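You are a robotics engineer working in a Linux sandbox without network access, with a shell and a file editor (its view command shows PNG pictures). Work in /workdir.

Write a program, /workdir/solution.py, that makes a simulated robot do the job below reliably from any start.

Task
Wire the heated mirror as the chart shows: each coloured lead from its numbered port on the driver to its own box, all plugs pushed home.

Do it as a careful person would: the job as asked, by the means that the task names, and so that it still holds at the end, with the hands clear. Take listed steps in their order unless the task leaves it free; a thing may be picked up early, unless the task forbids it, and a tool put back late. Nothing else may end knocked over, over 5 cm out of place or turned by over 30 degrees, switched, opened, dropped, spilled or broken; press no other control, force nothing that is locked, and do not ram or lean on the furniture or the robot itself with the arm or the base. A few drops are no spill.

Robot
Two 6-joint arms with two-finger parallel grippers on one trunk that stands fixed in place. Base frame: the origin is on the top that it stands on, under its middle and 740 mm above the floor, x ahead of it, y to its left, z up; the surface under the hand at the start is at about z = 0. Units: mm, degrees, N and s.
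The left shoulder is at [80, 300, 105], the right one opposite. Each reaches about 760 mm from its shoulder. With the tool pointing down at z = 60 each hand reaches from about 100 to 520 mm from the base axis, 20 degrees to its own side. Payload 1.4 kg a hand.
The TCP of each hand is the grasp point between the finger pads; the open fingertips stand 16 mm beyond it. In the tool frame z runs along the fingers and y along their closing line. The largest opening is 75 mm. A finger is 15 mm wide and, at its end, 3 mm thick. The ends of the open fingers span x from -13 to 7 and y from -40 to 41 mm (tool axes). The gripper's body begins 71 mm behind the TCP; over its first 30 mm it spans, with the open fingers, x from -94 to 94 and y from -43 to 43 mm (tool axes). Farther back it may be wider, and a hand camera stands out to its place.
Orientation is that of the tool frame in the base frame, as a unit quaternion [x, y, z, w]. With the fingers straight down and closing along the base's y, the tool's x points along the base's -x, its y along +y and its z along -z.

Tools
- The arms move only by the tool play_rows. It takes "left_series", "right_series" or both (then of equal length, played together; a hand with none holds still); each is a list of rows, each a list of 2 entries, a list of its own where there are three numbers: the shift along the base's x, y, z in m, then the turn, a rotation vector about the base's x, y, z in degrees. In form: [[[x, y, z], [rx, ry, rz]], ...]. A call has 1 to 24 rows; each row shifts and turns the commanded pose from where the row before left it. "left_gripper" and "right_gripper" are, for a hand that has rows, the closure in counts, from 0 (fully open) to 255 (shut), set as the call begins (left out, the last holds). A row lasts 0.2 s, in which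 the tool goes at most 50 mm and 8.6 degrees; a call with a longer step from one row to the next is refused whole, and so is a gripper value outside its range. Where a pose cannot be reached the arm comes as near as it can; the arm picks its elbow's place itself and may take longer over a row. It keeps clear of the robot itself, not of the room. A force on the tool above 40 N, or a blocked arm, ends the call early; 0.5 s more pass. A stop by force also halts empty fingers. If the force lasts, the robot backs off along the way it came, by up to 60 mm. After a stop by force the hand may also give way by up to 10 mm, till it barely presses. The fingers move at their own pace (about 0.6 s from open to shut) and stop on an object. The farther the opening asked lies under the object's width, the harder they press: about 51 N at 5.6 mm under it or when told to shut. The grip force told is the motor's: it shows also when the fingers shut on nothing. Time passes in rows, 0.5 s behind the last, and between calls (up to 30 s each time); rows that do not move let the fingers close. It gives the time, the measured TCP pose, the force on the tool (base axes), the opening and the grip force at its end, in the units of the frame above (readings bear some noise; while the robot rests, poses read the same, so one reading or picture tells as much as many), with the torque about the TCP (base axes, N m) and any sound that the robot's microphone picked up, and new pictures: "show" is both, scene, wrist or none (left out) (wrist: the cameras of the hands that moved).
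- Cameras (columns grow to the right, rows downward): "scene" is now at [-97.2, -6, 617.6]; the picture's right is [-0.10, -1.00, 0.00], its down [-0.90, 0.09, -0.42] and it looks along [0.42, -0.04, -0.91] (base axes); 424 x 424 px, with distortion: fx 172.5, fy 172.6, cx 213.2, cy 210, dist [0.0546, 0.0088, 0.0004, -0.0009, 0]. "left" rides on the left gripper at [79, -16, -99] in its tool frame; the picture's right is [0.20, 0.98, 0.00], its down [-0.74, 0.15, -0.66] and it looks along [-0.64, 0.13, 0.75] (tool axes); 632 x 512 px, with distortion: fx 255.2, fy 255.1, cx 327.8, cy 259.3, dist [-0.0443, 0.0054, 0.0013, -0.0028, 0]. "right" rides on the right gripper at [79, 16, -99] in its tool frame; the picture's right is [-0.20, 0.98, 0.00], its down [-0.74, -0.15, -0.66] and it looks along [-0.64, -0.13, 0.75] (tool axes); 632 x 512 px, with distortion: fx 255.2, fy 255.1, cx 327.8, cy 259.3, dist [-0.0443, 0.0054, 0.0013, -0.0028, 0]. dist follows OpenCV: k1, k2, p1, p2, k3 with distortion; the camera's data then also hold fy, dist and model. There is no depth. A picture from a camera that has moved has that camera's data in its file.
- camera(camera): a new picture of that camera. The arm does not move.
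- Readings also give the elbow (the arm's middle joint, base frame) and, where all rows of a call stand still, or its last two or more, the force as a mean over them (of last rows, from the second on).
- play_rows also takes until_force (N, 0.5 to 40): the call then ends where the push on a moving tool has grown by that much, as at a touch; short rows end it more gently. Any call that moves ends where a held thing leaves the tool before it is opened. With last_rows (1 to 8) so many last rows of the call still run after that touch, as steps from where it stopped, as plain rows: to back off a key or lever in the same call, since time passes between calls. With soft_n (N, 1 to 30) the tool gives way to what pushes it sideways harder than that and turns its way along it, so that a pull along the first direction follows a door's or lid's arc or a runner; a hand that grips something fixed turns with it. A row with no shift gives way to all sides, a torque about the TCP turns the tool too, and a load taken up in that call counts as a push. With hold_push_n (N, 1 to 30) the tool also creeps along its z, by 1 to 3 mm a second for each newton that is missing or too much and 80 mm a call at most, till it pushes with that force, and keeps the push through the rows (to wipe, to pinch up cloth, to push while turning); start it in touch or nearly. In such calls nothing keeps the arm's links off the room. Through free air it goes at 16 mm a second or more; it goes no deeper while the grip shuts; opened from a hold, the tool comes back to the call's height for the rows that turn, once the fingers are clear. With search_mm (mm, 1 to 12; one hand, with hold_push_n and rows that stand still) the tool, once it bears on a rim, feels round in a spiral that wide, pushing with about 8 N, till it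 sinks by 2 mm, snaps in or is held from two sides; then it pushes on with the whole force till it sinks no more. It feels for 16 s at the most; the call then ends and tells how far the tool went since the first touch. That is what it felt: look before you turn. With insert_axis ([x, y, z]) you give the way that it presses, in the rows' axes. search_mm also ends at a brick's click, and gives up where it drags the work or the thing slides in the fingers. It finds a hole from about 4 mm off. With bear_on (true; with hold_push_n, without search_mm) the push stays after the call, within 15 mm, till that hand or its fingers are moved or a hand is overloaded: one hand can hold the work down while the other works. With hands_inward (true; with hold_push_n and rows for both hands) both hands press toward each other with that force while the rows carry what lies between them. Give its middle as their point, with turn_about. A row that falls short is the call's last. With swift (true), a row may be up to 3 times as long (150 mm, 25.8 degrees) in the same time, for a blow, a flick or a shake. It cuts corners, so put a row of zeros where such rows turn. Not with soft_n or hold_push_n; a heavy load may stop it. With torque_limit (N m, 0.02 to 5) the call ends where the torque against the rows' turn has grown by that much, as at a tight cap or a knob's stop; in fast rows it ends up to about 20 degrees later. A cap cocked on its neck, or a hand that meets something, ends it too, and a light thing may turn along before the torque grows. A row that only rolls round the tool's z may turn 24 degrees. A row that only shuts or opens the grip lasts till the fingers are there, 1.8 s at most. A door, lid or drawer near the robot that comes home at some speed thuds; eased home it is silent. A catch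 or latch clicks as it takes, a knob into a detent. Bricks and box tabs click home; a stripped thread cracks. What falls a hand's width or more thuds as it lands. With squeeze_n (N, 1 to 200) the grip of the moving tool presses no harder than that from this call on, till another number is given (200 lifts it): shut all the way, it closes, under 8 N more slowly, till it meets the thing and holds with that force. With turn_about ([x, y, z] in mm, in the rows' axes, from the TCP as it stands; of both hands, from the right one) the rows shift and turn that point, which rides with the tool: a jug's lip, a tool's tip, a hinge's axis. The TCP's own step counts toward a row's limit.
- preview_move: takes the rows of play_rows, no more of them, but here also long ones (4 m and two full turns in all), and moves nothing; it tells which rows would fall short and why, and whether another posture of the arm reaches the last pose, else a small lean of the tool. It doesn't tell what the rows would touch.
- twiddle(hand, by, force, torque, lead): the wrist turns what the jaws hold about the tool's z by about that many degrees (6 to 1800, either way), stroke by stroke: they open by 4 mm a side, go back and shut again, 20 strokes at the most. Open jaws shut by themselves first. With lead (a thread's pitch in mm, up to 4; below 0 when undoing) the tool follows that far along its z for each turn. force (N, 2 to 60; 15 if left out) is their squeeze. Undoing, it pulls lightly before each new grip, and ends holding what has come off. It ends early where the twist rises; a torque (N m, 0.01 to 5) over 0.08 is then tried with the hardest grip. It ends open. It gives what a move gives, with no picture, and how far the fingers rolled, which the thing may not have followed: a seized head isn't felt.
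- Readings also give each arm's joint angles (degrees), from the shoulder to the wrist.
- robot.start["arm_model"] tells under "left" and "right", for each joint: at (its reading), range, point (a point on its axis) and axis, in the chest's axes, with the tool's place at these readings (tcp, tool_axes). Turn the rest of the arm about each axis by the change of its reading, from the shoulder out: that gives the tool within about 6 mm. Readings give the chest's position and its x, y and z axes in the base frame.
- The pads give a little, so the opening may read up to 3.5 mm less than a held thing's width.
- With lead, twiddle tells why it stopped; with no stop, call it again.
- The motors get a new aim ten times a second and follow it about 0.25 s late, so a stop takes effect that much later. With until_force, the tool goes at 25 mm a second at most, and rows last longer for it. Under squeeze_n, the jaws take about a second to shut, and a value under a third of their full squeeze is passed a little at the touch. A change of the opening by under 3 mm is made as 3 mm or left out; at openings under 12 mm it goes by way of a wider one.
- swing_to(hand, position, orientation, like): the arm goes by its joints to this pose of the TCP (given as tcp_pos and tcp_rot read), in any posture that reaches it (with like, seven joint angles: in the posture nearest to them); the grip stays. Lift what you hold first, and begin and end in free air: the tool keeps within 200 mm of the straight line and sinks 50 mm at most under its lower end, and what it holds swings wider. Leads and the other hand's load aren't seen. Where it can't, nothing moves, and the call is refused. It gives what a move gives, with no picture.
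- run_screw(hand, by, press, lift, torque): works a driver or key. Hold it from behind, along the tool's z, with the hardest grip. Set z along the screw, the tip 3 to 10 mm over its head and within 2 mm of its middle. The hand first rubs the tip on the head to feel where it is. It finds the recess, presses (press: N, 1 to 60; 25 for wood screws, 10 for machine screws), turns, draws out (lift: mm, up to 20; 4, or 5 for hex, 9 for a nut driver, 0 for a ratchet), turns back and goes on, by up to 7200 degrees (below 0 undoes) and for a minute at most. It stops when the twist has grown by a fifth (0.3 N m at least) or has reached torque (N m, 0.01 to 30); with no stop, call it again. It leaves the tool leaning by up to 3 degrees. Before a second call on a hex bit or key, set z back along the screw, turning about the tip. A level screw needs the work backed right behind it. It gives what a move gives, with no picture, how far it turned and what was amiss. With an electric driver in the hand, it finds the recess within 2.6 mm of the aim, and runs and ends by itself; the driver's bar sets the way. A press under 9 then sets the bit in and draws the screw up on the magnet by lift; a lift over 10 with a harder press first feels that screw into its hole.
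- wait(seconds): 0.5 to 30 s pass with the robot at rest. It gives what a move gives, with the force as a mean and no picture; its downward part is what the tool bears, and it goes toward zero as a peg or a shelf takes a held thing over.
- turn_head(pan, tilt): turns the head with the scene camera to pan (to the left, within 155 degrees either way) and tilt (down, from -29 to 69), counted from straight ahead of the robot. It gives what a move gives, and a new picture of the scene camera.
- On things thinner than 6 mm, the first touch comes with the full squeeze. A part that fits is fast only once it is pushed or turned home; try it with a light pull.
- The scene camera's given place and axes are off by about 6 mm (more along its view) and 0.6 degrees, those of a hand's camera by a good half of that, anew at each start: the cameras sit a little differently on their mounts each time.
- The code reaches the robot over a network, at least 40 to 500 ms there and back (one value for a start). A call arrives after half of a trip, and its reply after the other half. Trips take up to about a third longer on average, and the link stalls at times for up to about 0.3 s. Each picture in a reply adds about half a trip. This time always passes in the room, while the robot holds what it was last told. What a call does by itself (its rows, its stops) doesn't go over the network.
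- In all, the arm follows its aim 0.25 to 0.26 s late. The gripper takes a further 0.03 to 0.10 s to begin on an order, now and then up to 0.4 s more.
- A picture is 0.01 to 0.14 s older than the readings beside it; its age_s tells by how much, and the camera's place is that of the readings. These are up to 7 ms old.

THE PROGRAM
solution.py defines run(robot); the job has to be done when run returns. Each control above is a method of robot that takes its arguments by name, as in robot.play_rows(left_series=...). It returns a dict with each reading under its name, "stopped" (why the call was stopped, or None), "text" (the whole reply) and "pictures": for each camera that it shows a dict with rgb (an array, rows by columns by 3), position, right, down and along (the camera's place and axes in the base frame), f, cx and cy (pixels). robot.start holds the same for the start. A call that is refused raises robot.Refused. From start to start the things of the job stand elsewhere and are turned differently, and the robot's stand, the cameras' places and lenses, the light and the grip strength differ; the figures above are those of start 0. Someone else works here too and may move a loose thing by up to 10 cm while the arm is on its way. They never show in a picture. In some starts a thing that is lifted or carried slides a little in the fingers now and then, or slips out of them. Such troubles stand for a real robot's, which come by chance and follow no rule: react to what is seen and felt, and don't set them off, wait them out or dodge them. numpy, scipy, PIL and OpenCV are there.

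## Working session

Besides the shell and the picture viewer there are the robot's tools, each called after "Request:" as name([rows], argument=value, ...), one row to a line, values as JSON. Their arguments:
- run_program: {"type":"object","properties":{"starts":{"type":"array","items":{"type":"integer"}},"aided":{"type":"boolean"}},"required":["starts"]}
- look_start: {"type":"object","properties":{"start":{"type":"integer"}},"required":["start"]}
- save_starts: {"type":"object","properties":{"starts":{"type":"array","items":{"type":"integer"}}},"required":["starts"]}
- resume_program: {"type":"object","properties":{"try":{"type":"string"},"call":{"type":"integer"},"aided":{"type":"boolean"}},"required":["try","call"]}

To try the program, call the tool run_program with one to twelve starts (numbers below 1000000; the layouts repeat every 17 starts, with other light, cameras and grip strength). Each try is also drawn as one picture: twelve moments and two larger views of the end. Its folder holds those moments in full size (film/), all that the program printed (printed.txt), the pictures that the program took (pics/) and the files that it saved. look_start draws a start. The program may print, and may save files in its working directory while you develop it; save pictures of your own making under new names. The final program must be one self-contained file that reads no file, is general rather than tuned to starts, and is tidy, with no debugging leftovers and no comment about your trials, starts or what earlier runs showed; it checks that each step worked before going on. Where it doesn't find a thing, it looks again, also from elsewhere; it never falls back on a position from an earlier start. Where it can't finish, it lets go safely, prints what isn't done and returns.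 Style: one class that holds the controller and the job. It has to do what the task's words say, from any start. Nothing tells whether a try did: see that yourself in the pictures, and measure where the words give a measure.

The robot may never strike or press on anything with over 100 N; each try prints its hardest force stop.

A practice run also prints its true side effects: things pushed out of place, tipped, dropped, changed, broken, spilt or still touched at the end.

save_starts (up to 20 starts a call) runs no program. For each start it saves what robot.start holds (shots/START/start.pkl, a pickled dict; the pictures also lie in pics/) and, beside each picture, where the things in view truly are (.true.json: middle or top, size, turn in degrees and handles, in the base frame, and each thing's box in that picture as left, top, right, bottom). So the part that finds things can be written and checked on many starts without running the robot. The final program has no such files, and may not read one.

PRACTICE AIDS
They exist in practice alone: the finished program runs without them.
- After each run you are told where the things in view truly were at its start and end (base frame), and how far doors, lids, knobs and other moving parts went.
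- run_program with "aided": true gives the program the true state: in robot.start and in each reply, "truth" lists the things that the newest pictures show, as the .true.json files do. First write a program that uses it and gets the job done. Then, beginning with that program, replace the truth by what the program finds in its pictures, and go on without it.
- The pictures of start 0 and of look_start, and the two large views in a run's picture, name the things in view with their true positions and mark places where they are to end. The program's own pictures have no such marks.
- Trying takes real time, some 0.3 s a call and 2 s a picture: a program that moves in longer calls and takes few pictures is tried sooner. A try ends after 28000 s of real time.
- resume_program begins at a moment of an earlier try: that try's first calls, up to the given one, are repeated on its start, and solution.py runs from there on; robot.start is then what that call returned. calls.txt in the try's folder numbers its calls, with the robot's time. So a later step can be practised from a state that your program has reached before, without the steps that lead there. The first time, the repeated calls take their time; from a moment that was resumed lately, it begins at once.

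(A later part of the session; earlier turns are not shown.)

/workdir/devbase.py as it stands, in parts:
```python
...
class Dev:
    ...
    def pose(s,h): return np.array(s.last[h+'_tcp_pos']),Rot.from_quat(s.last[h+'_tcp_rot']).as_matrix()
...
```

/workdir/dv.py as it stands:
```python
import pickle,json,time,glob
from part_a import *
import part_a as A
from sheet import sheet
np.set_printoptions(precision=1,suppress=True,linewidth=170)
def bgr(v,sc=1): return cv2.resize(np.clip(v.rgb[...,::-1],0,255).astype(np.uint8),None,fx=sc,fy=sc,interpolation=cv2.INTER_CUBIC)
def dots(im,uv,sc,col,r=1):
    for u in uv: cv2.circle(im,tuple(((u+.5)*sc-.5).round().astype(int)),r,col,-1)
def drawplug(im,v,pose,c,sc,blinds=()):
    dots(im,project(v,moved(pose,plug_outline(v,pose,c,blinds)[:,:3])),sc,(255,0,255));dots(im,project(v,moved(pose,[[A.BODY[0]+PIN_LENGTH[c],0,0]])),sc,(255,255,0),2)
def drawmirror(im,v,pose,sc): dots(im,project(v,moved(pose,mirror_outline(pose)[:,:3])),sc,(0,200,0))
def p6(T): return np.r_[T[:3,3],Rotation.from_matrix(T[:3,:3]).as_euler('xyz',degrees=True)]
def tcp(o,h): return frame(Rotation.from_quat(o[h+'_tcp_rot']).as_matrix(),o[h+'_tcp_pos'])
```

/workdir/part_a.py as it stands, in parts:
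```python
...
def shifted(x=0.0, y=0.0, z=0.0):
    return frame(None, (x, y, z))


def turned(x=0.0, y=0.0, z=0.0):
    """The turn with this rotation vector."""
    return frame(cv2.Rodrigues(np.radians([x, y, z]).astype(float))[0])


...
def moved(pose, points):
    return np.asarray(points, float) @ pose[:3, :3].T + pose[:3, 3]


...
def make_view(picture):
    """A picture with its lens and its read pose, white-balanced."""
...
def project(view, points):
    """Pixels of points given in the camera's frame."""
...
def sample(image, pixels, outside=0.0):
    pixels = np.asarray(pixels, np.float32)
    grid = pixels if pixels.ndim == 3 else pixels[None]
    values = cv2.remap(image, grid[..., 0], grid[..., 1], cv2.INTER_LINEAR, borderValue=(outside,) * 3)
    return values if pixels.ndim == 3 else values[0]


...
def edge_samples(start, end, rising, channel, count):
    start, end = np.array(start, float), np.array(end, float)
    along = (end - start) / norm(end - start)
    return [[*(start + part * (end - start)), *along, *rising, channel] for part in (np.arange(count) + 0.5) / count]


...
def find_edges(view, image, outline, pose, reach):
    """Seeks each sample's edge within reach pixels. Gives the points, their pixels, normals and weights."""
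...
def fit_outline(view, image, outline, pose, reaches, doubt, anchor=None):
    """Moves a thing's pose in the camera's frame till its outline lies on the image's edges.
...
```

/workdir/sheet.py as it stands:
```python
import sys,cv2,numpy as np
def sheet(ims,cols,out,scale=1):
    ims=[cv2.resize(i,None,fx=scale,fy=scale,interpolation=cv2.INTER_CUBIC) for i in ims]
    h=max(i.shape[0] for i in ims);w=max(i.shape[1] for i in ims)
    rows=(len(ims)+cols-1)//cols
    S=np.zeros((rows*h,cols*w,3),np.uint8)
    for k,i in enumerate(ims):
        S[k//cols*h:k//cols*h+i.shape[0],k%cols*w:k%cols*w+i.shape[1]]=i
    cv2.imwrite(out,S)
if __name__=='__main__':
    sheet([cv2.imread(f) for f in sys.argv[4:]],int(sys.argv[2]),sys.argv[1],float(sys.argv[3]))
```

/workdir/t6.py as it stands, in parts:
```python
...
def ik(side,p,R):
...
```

View /workdir/runs/005_start12/film.png

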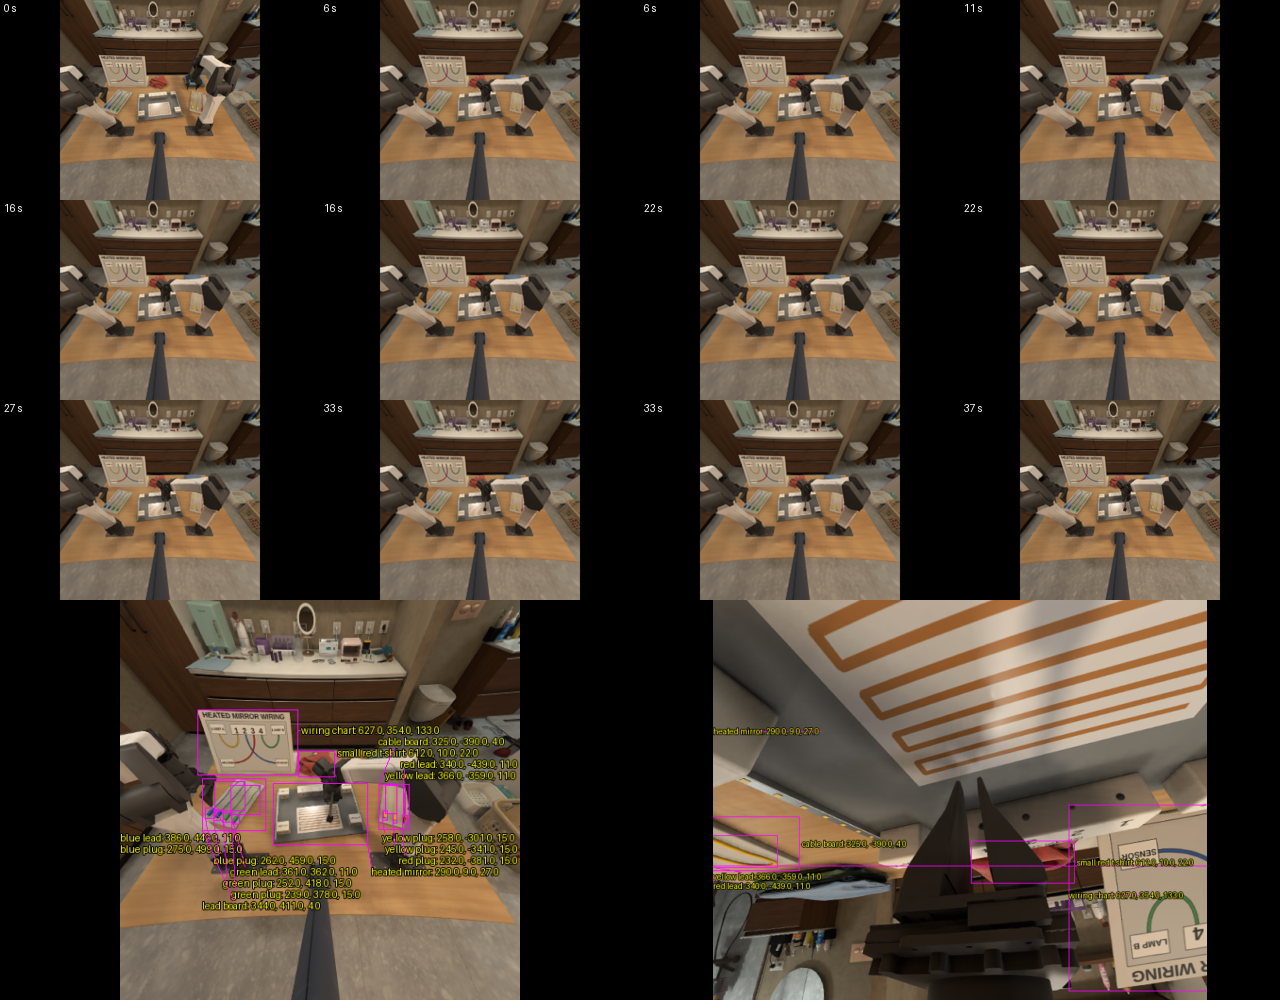

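```bash
cd /workdir && cat e2.py; cat runs/004_start0/calls.txt | tail -32; ls runs/004_start0/pics runs/003_start0/pics; cat t9.py | head -60; python3 -c "
import pickle
d=pickle.load(open('shots/0/start.pkl','rb'))
print(d.keys()); print({k:(v if k!='rgb' else v.shape) for k,v in d['pictures']['left'].items()}); print(d['arm_model']['left'])"
```

```text
def plugs(o,c): return [t for t in o['truth'] if t['name']==c+' plug']
def run(robot):
    s=Dev(robot)
    M=[t for t in robot.start['truth'] if t['name']=='heated mirror'][0]
    c=np.array(M['centre'],float);c[2]=0;Q=Rz(M['yaw']+90)
    h='left'
    P=plugs(robot.start,'green')[1];print(P)
    p=np.array(P['centre'],float);R=Rz(P['yaw']+90)@DOWN
    s.go(h,p+[30,0,70],R,show='wrist',tag='v',grip=140);s.show(h)
    s.go(h,p+[8,0,35],R,show='wrist',tag='v');s.show(h)
    s.go(h,p+[8,0,20],R,show='wrist',tag='v');s.show(h)
    for i in range(3):
        s.shift(h,[0,0,-4],show='wrist');s.show(h)
    s.shift(h,[0,0,0],rest=4,grip=255,show='wrist');s.show(h)
    s.shift(h,[0,0,60],show='both');s.show(h);print(plugs(s.last,'green'))
    p1=c+Q@[-20,60,80]
    s.go(h,p1,Rz(-140)@DOWN,show='both');s.show(h);print(plugs(s.last,'green'))
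    s.shift(h,[0,0,-45],show='wrist');s.show(h);print(plugs(s.last,'green'))
    s.shift(h,[0,0,-20],step=4,until_force=5,show='wrist');s.show(h);print(plugs(s.last,'green'))
    s.shift(h,[0,0,0],rest=3,grip=150,show='wrist');s.show(h);print(plugs(s.last,'green'))
    s.shift(h,[0,0,60],show='both');s.show(h);print(plugs(s.last,'green'))
    s.save()
1 1.9 s play_rows
2 3.4 s play_rows
3 4.7 s play_rows
4 6.1 s play_rows
5 7.4 s play_rows
6 8.7 s play_rows
7 11.0 s play_rows
8 12.6 s play_rows
9 17.4 s play_rows
10 19.1 s play_rows
11 21.0 s play_rows
12 22.9 s play_rows
13 24.5 s play_rows
runs/003_start0/pics:
000_left.json
000_left.png
000_right.json
000_right.png
000_scene.json
000_scene.png
001_left.json
001_left.png
002_left.json
002_left.png
003_left.json
003_left.png
005_left.json
005_left.png
006_left.json
006_left.png
007_left.json
007_left.png
009_left.json
009_left.png
010_left.json
010_left.png
013_right.json
013_right.png
014_right.json
014_right.png
016_right.json
016_right.png
017_right.json
017_right.png
018_right.json
018_right.png
020_right.json
020_right.png
021_right.json
021_right.png
023_right.json
023_right.png

runs/004_start0/pics:
000_left.json
000_left.png
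000_right.json
000_right.png
000_scene.json
000_scene.png
001_left.json
001_left.png
002_left.json
002_left.png
003_left.json
003_left.png
004_left.json
004_left.png
006_left.json
006_left.png
007_left.json
007_left.png
008_left.json
008_left.png
009_left.json
009_left.png
009_scene.json
009_scene.png
010_left.json
010_left.png
010_scene.json
010_scene.png
011_left.json
011_left.png
012_left.json
012_left.png
013_left.json
013_left.png
015_left.json
015_left.png
015_scene.json
015_scene.png
from dv import *
L=pickle.load(open('runs/004_start0/log.pkl','rb'))
o=L[-1][3];v=make_view(o['pictures']['left']);M=flat_pose(288,-26,0,-11)
t=time.time();m,g,n=fit_mirror(v,inv(v.pose)@M,19.5);print(g,n,time.time()-t)
cam=inv(m)
for L2 in (12.5,13,13.5,14,14.5,15):
  for w in (6.3,6.5,6.7):
    A.BODY[:]=L2,w,w
    p=find_plugs(v,cam,'green',lambda p:12)[0];P=flat_pose(*p.pose[:2,3],18.5,heading_of(p.pose[:,0]))
    pose,sh=fit_plug(v,'green',m@P,(5,5,.05,.1,.1,10))
    print(L2,w,'%.3f'%sh,p6(cam@pose),'free %.3f'%p.share,p6(p.pose))
# fingertips
def tips(v):
    g=np.log(v.rgb.mean(2));out=[]
    return g
for h,sg in(('left',-1),('right',1)):
  R=[]
  for s in range(17):
    d=pickle.load(open(f'shots/{s}/start.pkl','rb'));v=make_view(d['pictures'][h]);C=inv(tcp(d,h))@v.pose
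    g=v.rgb.max(2);res=[]
    for y in(39,-39):
        u=project(v,moved(inv(C),[0,y,15]));x0,y0=(u-15).astype(int);pt=g[y0:y0+40,x0:x0+30]
        m=pt<75;n,lab=cv2.connectedComponents(m.astype(np.uint8));k=np.bincount(lab[-1][lab[-1]>0],minlength=1).argmax();yy,xx=np.nonzero(lab==k)
        top=yy.min();res+=[xx[yy<=top+1].mean()+x0-u[0],top+y0-u[1]]
    print(h,s,C[:3,3],np.array(res))
dict_keys(['stopped', 'text', 'time', 'left_tcp_pos', 'left_tcp_rot', 'left_force', 'left_moment', 'left_finger_gap', 'left_gripper_force', 'left_joint angles', 'left_elbow', 'right_tcp_pos', 'right_tcp_rot', 'right_force', 'right_moment', 'right_finger_gap', 'right_gripper_force', 'right_joint angles', 'right_elbow', 'chest position', 'chest axes', 'head pan, tilt', 'pictures', 'arm_model'])
{'position': array([320.8, 280.3, 214.2]), 'right': array([-0.2039,  0.979 , -0.0013]), 'down': array([0.7511, 0.1573, 0.6411]), 'along': array([ 0.6279,  0.1297, -0.7674]), 'f': 255.2, 'cx': 327.8, 'cy': 259.3, 'fy': 255.1, 'dist': array([-0.0443,  0.0054,  0.0013, -0.0028,  0.    ]), 'model': 'radial', 'age_s': 0.132, 'rgb': (512, 632, 3)}
{'at': [0.41, 25.63, 0.0, 76.01, 79.49, 89.66, 0.42], 'range': [[-148.0, 173.0], [-88.0, 118.0], [0.0, 0.0], [2.0, 175.0], [-88.0, 88.0], [2.0, 178.0], [-118.0, 118.0]], 'point': [[60.0, 300.0, -40.9], [80.0, 299.8, 0.0], [80.0, 299.8, 0.0], [194.2, 299.0, 238.1], [446.3, 297.2, 247.4], [484.3, 297.0, 172.6], [444.1, 297.1, 138.1]], 'axis': [[0.0, 0.0, -1.0], [0.0071, 1.0, 0.0], [0.0, 0.0, 0.0], [0.0071, 1.0, 0.0], [0.0071, 1.0, 0.0], [0.9998, -0.0071, -0.0197], [0.0197, 0.0058, 0.9998]], 'slides': [False, False, False, False, False, False, False], 'tcp': [397.5, 296.3, 8.0], 'tool_axes': [[-0.9998, -0.0002, 0.0197], [-0.0003, 1.0, -0.0058], [-0.0197, -0.0058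, -0.9998]]}
```

```bash
cd /workdir && P=runs/004_start0/pics; python3 sheet.py v/a.png 2 1 $P/001_left.png $P/008_left.png $P/011_left.png $P/015_left.png
```

```text
(no output)
```

View /workdir/v/a.png

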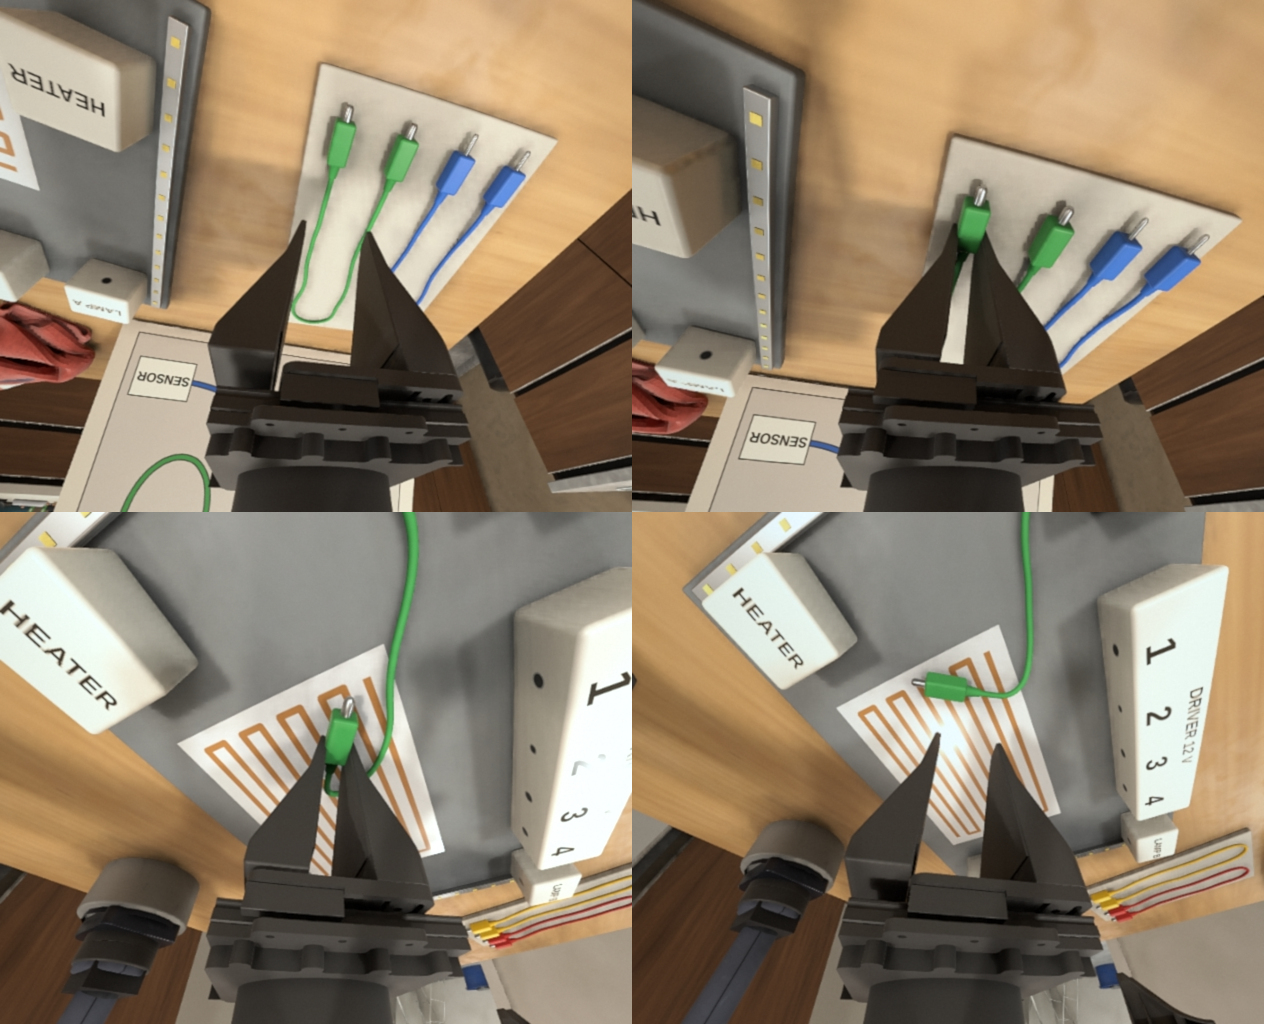

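```bash
cd /workdir && cat > t11.py <<'EOF'
from dv import *
# finger silhouettes back-projected
ims=[];IN=[];OUT=[]
for h,sg in(('left',-1),('right',1)):
  for s in range(17):
    d=pickle.load(open(f'shots/{s}/start.pkl','rb'));v=make_view(d['pictures'][h]);C=inv(tcp(d,h))@v.pose
    if s==0: print(h,C.round(4).tolist())
    g=v.rgb.max(2)
    for side in(1,-1):
        # resample onto inner plane and outer plane
        X,Z=np.meshgrid(np.arange(-50,25,.25),np.arange(28,-45,-.25))
        a=sample(g,project(v,moved(inv(C),np.dstack([X,X*0+side*37.5,Z]))))
        Y,Z=np.meshgrid(np.arange(25,70,.25),np.arange(28,-45,-.25))
        b=sample(g,project(v,moved(inv(C),np.dstack([Y*0+7,side*Y,Z]))))
        IN.append((side*sg,a));OUT.append((side*sg,b))
R=[]
for k in(1,-1):
    for L in(IN,OUT):
        m=np.median([a for s,a in L if s==k],0);R.append(cv2.cvtColor(np.clip(m*1.5,0,255).astype(np.uint8),cv2.COLOR_GRAY2BGR))
        x0=-50 if L is IN else 25
        print(k,'in' if L is IN else 'out')
        for z in(18,17,16,15,14,12,10,5,0,-5,-10,-20,-30,-40):
            r=m[int((28-z)*4)];dark=np.nonzero(r<(np.percentile(r,90)+r.min())/2)[0]
            print('   ',z,x0+dark.min()/4,x0+dark.max()/4,round(r.min()),end=';')
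        print()
sheet(R,4,'v/a.png')
EOF
python3 t11.py
cat > t12.py <<'EOF'
from dv import *
from t6 import ik
def fk(side,q):
    T=shifted(60,300*side,105)@turned(z=-side*q[0])@shifted(20)@turned(y=q[1])@shifted(z=264)@turned(y=q[2]-13.76)@shifted(z=252.2)@turned(y=q[3]+13.76-90+90)
    return T
np.set_printoptions(precision=2)
for r in('003_start0','004_start0'):
  for n,t,k,o in pickle.load(open(f'runs/{r}/log.pkl','rb'))[::3]:
    for h,s in(('left',1),('right',-1)):
        if h+'_series' in k:
            T=tcp(o,h);q=np.array(o[h+'_joint angles'])[[0,1,3,4,5,6]];print(h,q,ik(s,T[:3,3],T[:3,:3])[0]-q)
EOF
python3 t12.py
```

```text
left [[0.2039, -0.7381, -0.6431, 78.8095], [0.979, 0.1534, 0.1343, -16.5028], [-0.0005, -0.657, 0.7539, -99.6467], [0.0, 0.0, 0.0, 1.0]]
right [[-0.2021, -0.7393, -0.6423, 78.5007], [0.9794, -0.1533, -0.1318, 15.0993], [-0.001, -0.6557, 0.755, -99.9232], [0.0, 0.0, 0.0, 1.0]]
1 in
    18 -50.0 1.75 118;    17 -50.0 2.25 114;    16 -50.0 3.0 112;    15 -50.0 3.75 110;    14 -50.0 4.5 107;    12 -48.5 5.75 91;    10 -23.5 7.25 80;    5 -31.25 10.75 62;    0 -26.0 13.25 52;    -5 -24.0 15.25 49;    -10 -25.0 16.5 47;    -20 -28.0 19.75 46;    -30 -33.75 22.75 44;    -40 -37.0 24.75 42;
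1 out
    18 25.0 48.25 147;    17 25.0 59.25 147;    16 25.0 47.0 145;    15 25.5 47.25 141;    14 25.5 47.25 139;    12 35.75 40.0 117;    10 37.0 39.75 91;    5 36.25 40.75 51;    0 35.0 41.5 48;    -5 34.25 42.5 46;    -10 33.25 43.75 46;    -20 32.25 47.5 44;    -30 31.75 51.75 42;    -40 31.0 56.0 41;
-1 in
    18 -50.0 0.75 151;    17 -47.0 3.25 141;    16 -5.0 3.0 116;    15 -5.5 2.75 96;    14 -6.5 3.5 84;    12 -8.25 5.0 64;    10 -9.75 6.75 55;    5 -14.5 9.75 53;    0 -19.75 11.5 48;    -5 -23.0 12.75 48;    -10 -26.25 13.75 45;    -20 -32.25 15.25 43;    -30 -39.5 17.75 36;    -40 -36.0 0.5 35;
-1 out
    18 37.25 69.75 159;    17 37.5 69.75 159;    16 37.0 69.75 157;    15 36.5 69.75 153;    14 36.25 69.75 147;    12 37.25 43.0 129;    10 35.0 41.75 108;    5 32.5 42.0 54;    0 30.75 42.75 50;    -5 29.25 43.75 48;    -10 27.75 44.5 48;    -20 25.25 48.25 46;    -30 25.0 52.25 44;    -40 25.0 59.25 41;
left [35.3 36.1 59.6 83.8 89.8 24.3] [-0.02  0.04 -0.04 -0.02  0.43 -0.04]
left [45.9 13.7 80.8 77.5 95.9 34.5] [ -0.    -0.04   0.03  -0.05 -11.67   0.05]
left [62.1 30.1 62.1 87.3 89.7 -5.2] [-0.06 -0.05  0.18 -0.11  0.69 -0.02]
right [26.2 16.3 89.  74.2 89.9 37.1] [ 0.04 -0.   -0.02 -0.05  0.05  0.05]
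right [42.8  2.2 92.4 79.7 97.9 53.1] [-0.    0.07 -0.15  0.08 -0.04  0.02]
right [ 65.6  39.8  61.5  78.8  89.9 -13.8] [ 0.02  0.02 -0.03  0.01  0.05 -0.03]
left [  3.3  -4.1 117.1  67.   89.8   5.2] [ 0.01 -0.02  0.05 -0.05  0.43  0.06]
left [  4.6  -5.5 132.3  53.2  90.1   6.7] [ 0.04 -0.03  0.02 -0.1  -0.23  0.  ]
left [  4.5  -5.  132.9  51.7  89.5   6.8] [ 0.02 -0.04  0.04  0.02  0.92  0.01]
left [ 57.3  17.7 103.9  57.7  90.1 -82.4] [-0.01 -0.04  0.11 -0.09 -0.17  0.04]
left [ 57.1  16.   94.9  69.   90.1 -82.8] [-0.04  0.03 -0.06 -0.   -0.19  0.1 ]
```

View /workdir/v/a.png

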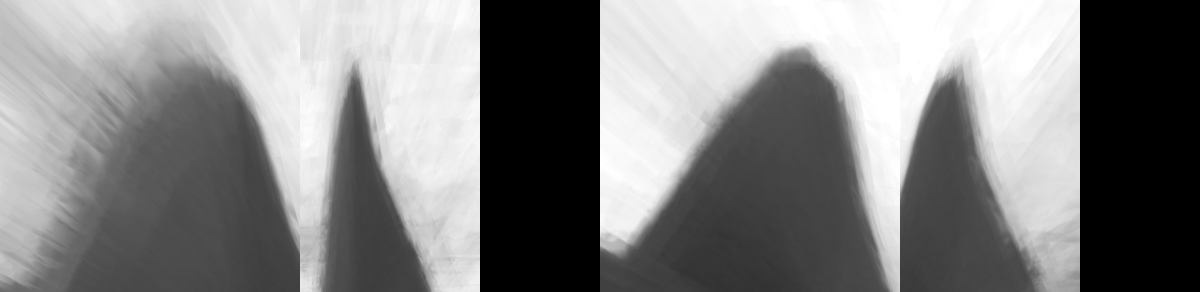

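```bash
cd /workdir && cat > t13.py <<'EOF'
from dv import *
from scipy.optimize import least_squares
V=[]
for h in('left','right'):
  for s in range(17):
    d=pickle.load(open(f'shots/{s}/start.pkl','rb'));v=make_view(d['pictures'][h]);V.append([v,inv(v.pose)@tcp(d,h),np.log(v.rgb.max(2)+10)*.7,np.zeros(3),h,s])
F=np.array([(-29,0,-15),(-19.5,0,0),(-9,0,11),(-5,0,16),(2,1,16),(4,2.5,13),(7,4.5,0),(7,6.5,-10),(7,14.5,-30)],float);F0=F.copy()
def outline(F):
    rows=[]
    for side in(1,-1):
        P=(F+[0,37.5,0])*[1,side,1]
        for i,(a,b) in enumerate(zip(P,P[1:])):
            rising=(-1,-side*1.,0.3) if i<3 else (0,0,1) if i==3 else (0,side,.2)
            rows+=edge_samples(a,b,rising,0,[10,10,5,3,3,8,6,10][i])
    return np.array(rows)
for it in range(8):
    O=outline(F);D=[]
    for e in V:
        v,T,im=e[:3]
        p,g,n=fit_outline(v,im,O,T@shifted(*e[3]),(9,6,4,3,2) if it<2 else (3,2),np.array([4,4,4,.35,.35,.35]),T)
        e[3]=(inv(T)@p)[:3,3];pts,px,nr,w=find_edges(v,im,O,p,2.5)
        idx=[np.argmin(norm(O[:,:3]-q,axis=1)) for q in pts];D.append((v,p,idx,px,nr,w,g/n))
    mean=np.median([e[3] for e,d in zip(V,D) if d[-1]>.3],0)
    def res(x):
        O=outline(x.reshape(-1,3));r=[w*((project(v,moved(p,O[idx,:3]))-px)*nr).sum(1) for v,p,idx,px,nr,w,g in D]
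        return np.r_[np.concatenate(r),((x.reshape(-1,3)-F0+mean*[1,0,1]*0)*[1,3,2]).ravel()]
    F=least_squares(res,F.ravel(),loss='soft_l1',f_scale=.5).x.reshape(-1,3)+mean*[1,0,1]*.7
    print(it,mean,np.round([d[-1] for d in D],1).mean())
print(F.round(1).tolist());E=np.array([e[3] for e in V]);print(E.mean(0),E.std(0),E[:17].mean(0),E[17:].mean(0));print(np.round([d[-1] for d in D],2).tolist())
ims=[]
for e,d in list(zip(V,D))[::3]:
    im=bgr(e[0],2);dots(im,project(e[0],moved(d[1],outline(F)[:,:3])),2,(0,0,255));ims.append(im[400:620,440:900])
sheet(ims,3,'v/a.png')
EOF
python3 t13.py
```

```text
0 [-0.2 -0.3 -2.4] 0.7470588235294118
1 [ 0.  -0.2 -0.4] 0.8970588235294118
2 [-0.  -0.2 -0.2] 0.8999999999999999
3 [-0.  -0.2 -0.1] 0.8999999999999999
4 [-0.  -0.2 -0.1] 0.8999999999999999
5 [-0.  -0.2 -0. ] 0.8999999999999999
6 [-0.  -0.2 -0. ] 0.8999999999999999
7 [-0.  -0.2 -0. ] 0.8999999999999999
[[-29.8, 0.6, -14.9], [-17.1, -0.2, -0.1], [-7.4, -0.1, 10.9], [-4.3, -0.1, 14.1], [2.1, 0.1, 14.8], [6.1, 2.5, 12.9], [6.4, 4.6, 0.0], [6.5, 6.8, -12.9], [6.9, 13.6, -30.2]]
[ 0.2  0.3 -0.2] [2.7 2.5 2.4] [ 1.1  0.4 -0.5] [-0.6  0.3  0.2]
[0.93, 0.94, 0.94, 0.93, 0.94, 0.94, 0.91, 0.94, 0.93, 0.92, 0.92, 0.93, 0.94, 0.93, 0.93, 0.93, 0.94, 0.93, 0.9, 0.94, 0.92, 0.86, 0.92, 0.94, 0.89, 0.88, 0.87, 0.86, 0.89, 0.91, 0.92, 0.86, 0.88, 0.87]
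```

View /workdir/v/a.png

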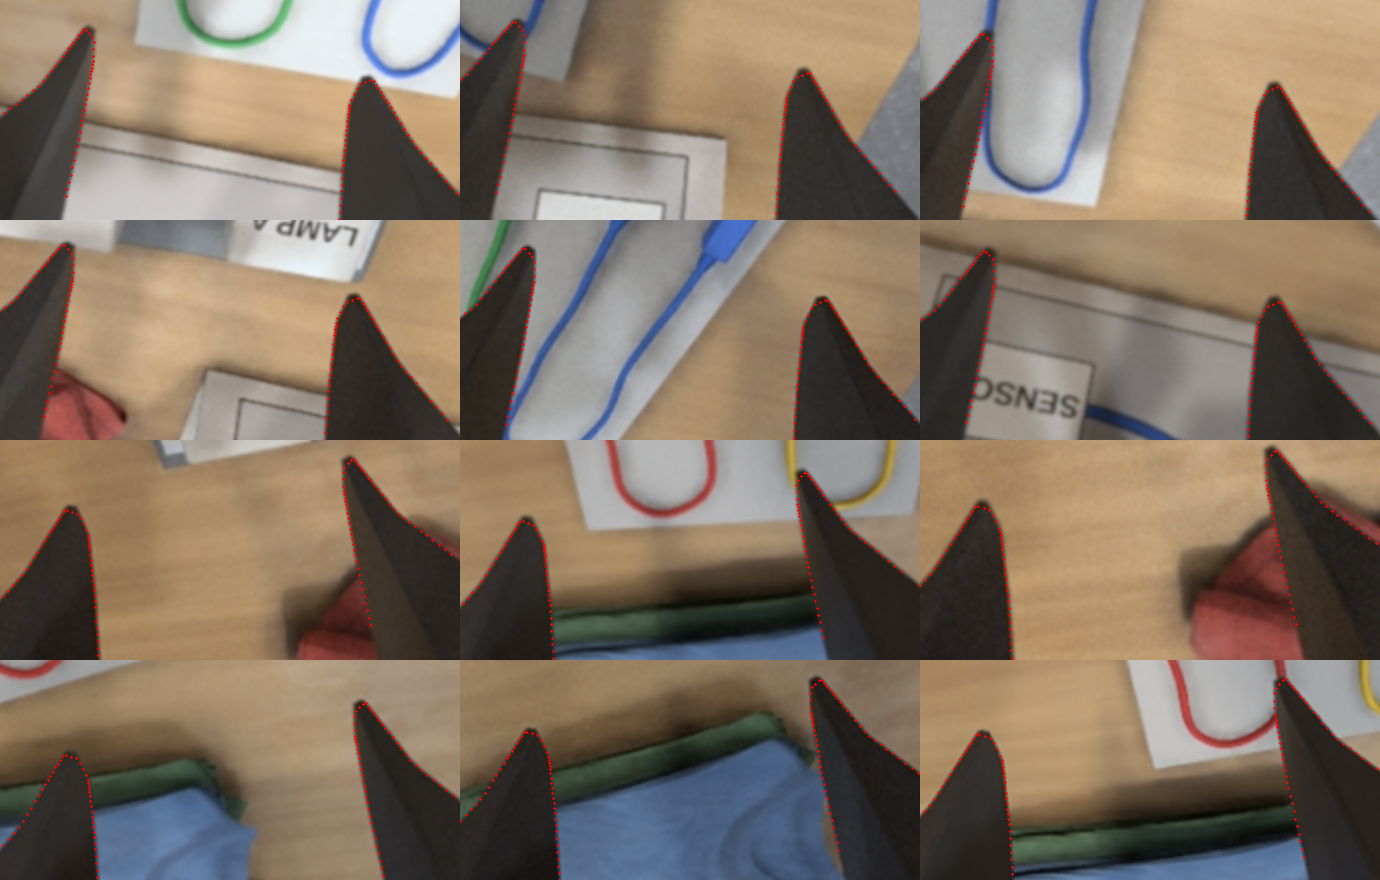

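```bash
cd /workdir
python3 - <<'EOF'
from dv import *
ims=[]
for s in (0,2,4,6,7,9,12,16):
    d=pickle.load(open(f'shots/{s}/start.pkl','rb'));v=make_view(d['pictures']['scene']);ims.append(bgr(v,2)[60:520,40:700]);print(s,d['head pan, tilt'],v.pose[:3,3],d['left_tcp_pos'],d['right_tcp_pos'])
sheet(ims,2,'v/a.png')
EOF
```

```text
0 [-5.5, 65.0] [-97.2  -6.  617.6] [397.6, 296.2, 112.9] [229.1, -502.8, 118.9]
2 [9.0, 53.3] [-83.7  12.1 632. ] [398.0, 296.5, 101.5] [398.6, -296.3, 116.1]
4 [10.4, 63.7] [-96.1  11.8 619.1] [198.8, 521.2, 116.0] [398.6, -296.4, 118.9]
6 [0.8, 68.8] [-102.     0.9  613.7] [256.3, 480.0, 110.9] [270.0, -463.1, 117.2]
7 [-14.7, 50.3] [-82.1 -20.3 636.2] [397.4, 295.7, 125.2] [398.1, -296.8, 126.5]
9 [18.4, 57.1] [-90.6  23.1 627.2] [398.0, 296.2, 112.0] [398.8, -296.1, 118.7]
12 [-0.2, 54.5] [-84.   -0.2 630.5] [254.9, 480.8, 112.7] [397.0, -296.8, 120.6]
16 [11.5, 49.8] [-80.7  16.1 637. ] [202.4, 520.3, 112.5] [398.6, -296.5, 119.6]
```

View /workdir/v/a.png

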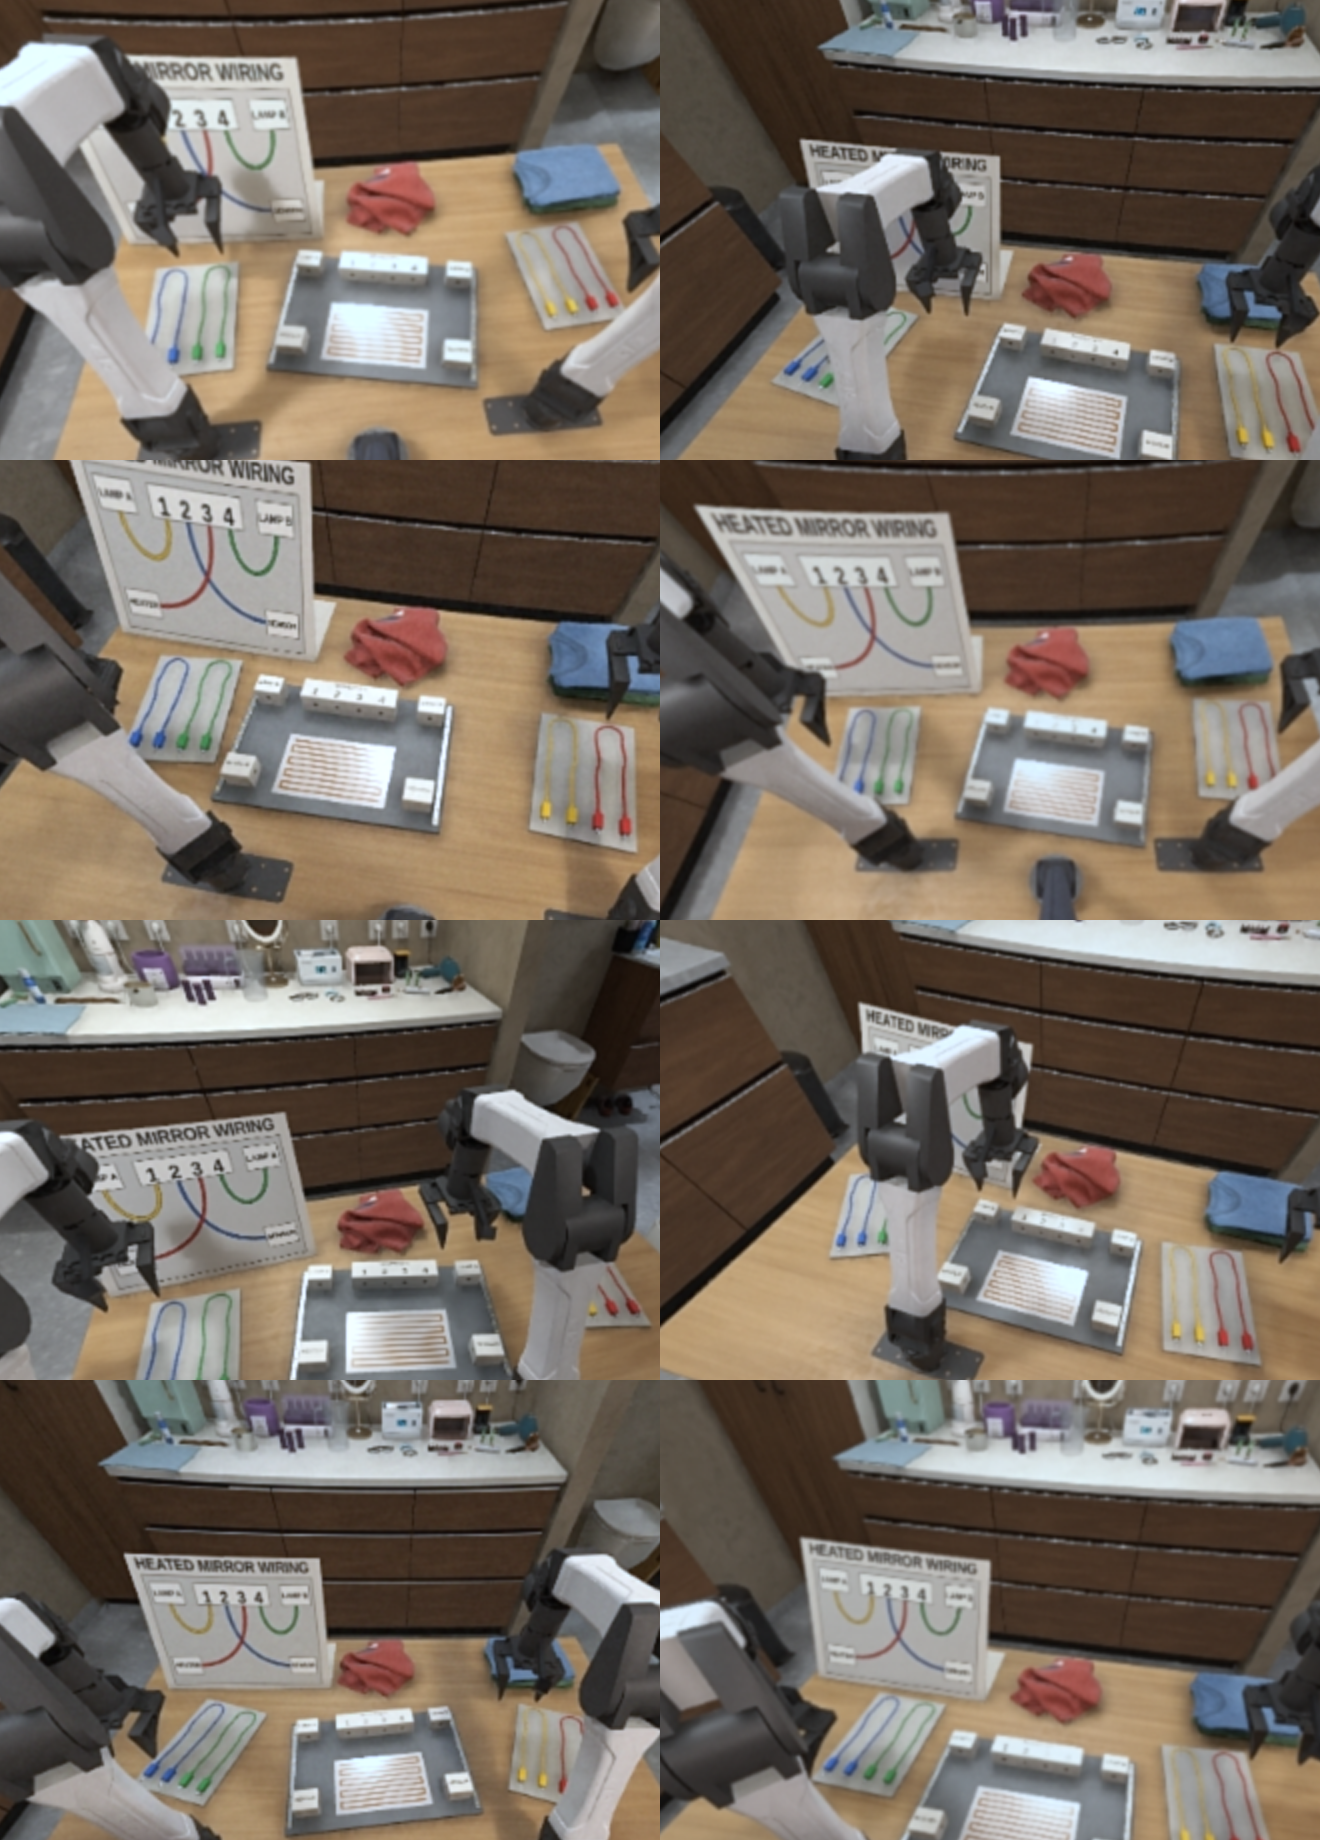

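```bash
cd /workdir && python3 - <<'EOF'
from dv import *
L=pickle.load(open('runs/005_start12/log.pkl','rb'))
print(L[-1][3].keys(), L[-1][3]['text'][:400]);print(L[-2][3]['text'][:1500])
for n,t,k,o in L[1:12]:
    v=make_view(o['pictures']['right']);print(t,o['right_tcp_pos'],o['right_force'],p6(inv(tcp(o,'right'))@v.pose).round(2).tolist(),o['pictures']['right']['age_s'])
L=pickle.load(open('runs/004_start0/log.pkl','rb'))
print(L[10][3]['text'][:1200]);print(L[10][3]['stopped'])
EOF
ls -la --time-style=full-iso runs/005_start12 runs/005_start12/pics | head -24; cat runs/005_start12/pics/002_right.json
```

```text
dict_keys(['stopped', 'text', 'taken', 'truth', 'pictures']) taken
time: 36.4
left_tcp_pos: [254.8, 480.9, 112.7]
left_tcp_rot: [0.0, 1.0, 0.002, -0.004]
left_force: [0.2, 0.2, 0.1]
left_mean force: [-0.01, 0.06, 0.1]
left_moment: [0.02, 0.03, 0.01]
left_finger_gap: 74.9
left_gripper_force: 0.0
left_joint angles: [-36.9, 6.2, 0.0, 100.9, 73.1, 90.3, -36.9]
left_elbow: [99.1, 328.8, 367.0]
right_tcp_pos: [309.6, -51.8, 40.7]
right_tcp_rot: [-0.059, 0.983, 0.01, 0.174]
right_force: [2.5, 1.3, -0.1]
right_mean force: [1.58, 1.24, 0.15]
right_moment: [0.01, 0.01, -0.01]
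right_finger_gap: 12.0
right_gripper_force: 0.0
right_joint angles: [46.5, 13.2, 0.0, 108.8, 42.4, 102.7, 37.8]
right_elbow: [115.1, -242.0, 362.0]
chest position: [0.1, 0.1, 104.9]
chest axes: [[1.0, 0.0, 0.0], [0.0, 1.0, 0.0], [0.0, 0.0, 1.0]]
head pan, tilt: [-0.2, 54.5]
v [308.4, -49.6, 43.8] [1.1, 0.6, 0.7] [80.19, 16.39, -100.41, -40.98, -0.01, 101.78] 0.023
0 1.5 [308.8, -50.0, 42.9] [-1.7, -0.6, 1.1] [80.13, 16.61, -100.28, -41.01, 0.02, 101.8] 0.033
0 1.5 [309.7, -50.7, 42.1] [-1.5, 0.4, -0.2] [80.09, 16.41, -100.57, -41.07, -0.03, 101.82] 0.042
0 1.5 [310.8, -51.4, 41.4] [-1.2, -0.2, -0.8] [79.95, 16.73, -100.54, -41.02, -0.06, 101.88] 0.052
0 1.5 [313.8, -50.5, 42.7] [-1.9, -1.6, -0.4] [80.32, 16.66, -100.58, -41.01, -0.05, 101.8] 0.041
0 -1.5 [312.9, -49.7, 42.8] [4.1, 4.4, 0.2] [80.26, 16.33, -100.24, -41.06, 0.02, 101.82] 0.041
0 -1.5 [313.1, -50.8, 42.1] [1.0, 1.2, 0.0] [80.27, 16.67, -100.46, -41.06, 0.03, 101.86] 0.03
0 -1.5 [311.2, -51.6, 40.2] [0.5, 1.6, 0.9] [80.45, 16.2, -100.3, -41.09, -0.0, 101.74] 0.039
0 -1.5 [310.2, -51.5, 40.9] [2.0, 1.3, 0.1] [80.33, 16.09, -100.27, -41.03, 0.08, 101.72] 0.039
1 1.5 [309.6, -50.3, 40.8] [1.3, 1.1, -0.1] [80.55, 16.39, -100.44, -41.06, 0.01, 101.78] 0.038
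1 1.5 [308.8, -49.5, 40.6] [-3.8, -4.1, -1.7] [79.85, 16.31, -100.61, -41.03, 0.03, 101.78] 0.025
time: 21.0
left_tcp_pos: [278.7, 40.7, 28.3]
left_tcp_rot: [0.939, 0.344, 0.001, 0.003]
left_force: [-0.5, 1.3, 0.7]
left_moment: [0.02, 0.01, 0.02]
left_finger_gap: 12.0
left_gripper_force: 50.8
left_joint angles: [57.3, 18.5, 0.0, 105.4, 55.8, 90.1, -82.5]
left_elbow: [116.1, 212.9, 354.9]
right_tcp_pos: [229.1, -502.8, 118.8]
right_tcp_rot: [0.0, 1.0, -0.003, -0.003]
right_force: [-0.2, 0.8, -0.9]
right_moment: [-0.01, -0.03, -0.01]
right_finger_gap: 75.0
right_gripper_force: 0.2
right_joint angles: [-43.3, 4.9, 0.0, 101.0, 74.2, 90.5, -43.3]
right_elbow: [90.8, -328.9, 367.8]
left joints allow a turn about the tool's z of: [30.0, -210.0]
chest position: [0.0, -0.2, 104.9]
chest axes: [[1.0, 0.0, 0.0], [0.0, 1.0, 0.0], [0.0, 0.0, 1.0]]
head pan, tilt: [-5.5, 65.0]
stopped in row 5 (left hand): the force on the tool changed by as much as was asked; the commanded pose now lies on the row's line, as far along as the tool got
stopped in row 5 (left hand): the force on the tool changed by as much as was asked; the commanded pose now lies on the row's line, as far along as the tool got
runs/005_start12:
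total 33336
drwxr-xr-x 4 agent agent     4096 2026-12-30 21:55:09.331323946 +0000 .
drwxr-xr-x 6 agent agent     4096 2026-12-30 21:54:21.295321920 +0000 ..
-rw-r--r-- 1 agent agent      695 1970-01-01 00:00:00.000000000 +0000 calls.txt
drwxr-xr-x 2 agent agent     4096 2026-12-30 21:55:09.319323945 +0000 film
-rw-r--r-- 1 agent agent   912521 1970-01-01 00:00:00.000000000 +0000 film.png
-rw-r--r-- 1 agent agent 33197056 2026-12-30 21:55:04.039323723 +0000 log.pkl
drwxr-xr-x 2 agent agent     4096 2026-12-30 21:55:04.005934601 +0000 pics
-rw-r--r-- 1 agent agent        0 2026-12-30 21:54:21.576177563 +0000 printed.txt
-rw-r--r-- 1 agent agent     3725 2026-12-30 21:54:21.301191916 +0000 solution.py

runs/005_start12/pics:
total 15948
drwxr-xr-x 2 agent agent   4096 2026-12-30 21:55:04.005934601 +0000 .
drwxr-xr-x 4 agent agent   4096 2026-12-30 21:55:09.331323946 +0000 ..
-rw-r--r-- 1 agent agent    273 1970-01-01 00:00:00.000000000 +0000 000_left.json
-rw-r--r-- 1 agent agent 469067 1970-01-01 00:00:00.000000000 +0000 000_left.png
-rw-r--r-- 1 agent agent    273 1970-01-01 00:00:00.000000000 +0000 000_right.json
-rw-r--r-- 1 agent agent 429236 1970-01-01 00:00:00.000000000 +0000 000_right.png
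-rw-r--r-- 1 agent agent    268 1970-01-01 00:00:00.000000000 +0000 000_scene.json
-rw-r--r-- 1 agent agent 290056 1970-01-01 00:00:00.000000000 +0000 000_scene.png
-rw-r--r-- 1 agent agent    272 1970-01-01 00:00:00.000000000 +0000 002_right.json
-rw-r--r-- 1 agent agent 438275 1970-01-01 00:00:00.000000000 +0000 002_right.png
{"position": [197.2, -46.9, 110.2], "right": [0.0721, 0.9946, 0.0755], "down": [0.481, -0.101, 0.871], "along": [0.8737, -0.0266, -0.4857], "f": 255.2, "cx": 327.8, "cy": 259.3, "fy": 255.1, "dist": [-0.0443, 0.0054, 0.0013, -0.0028, 0], "model": "radial", "age_s": 0.023}
```

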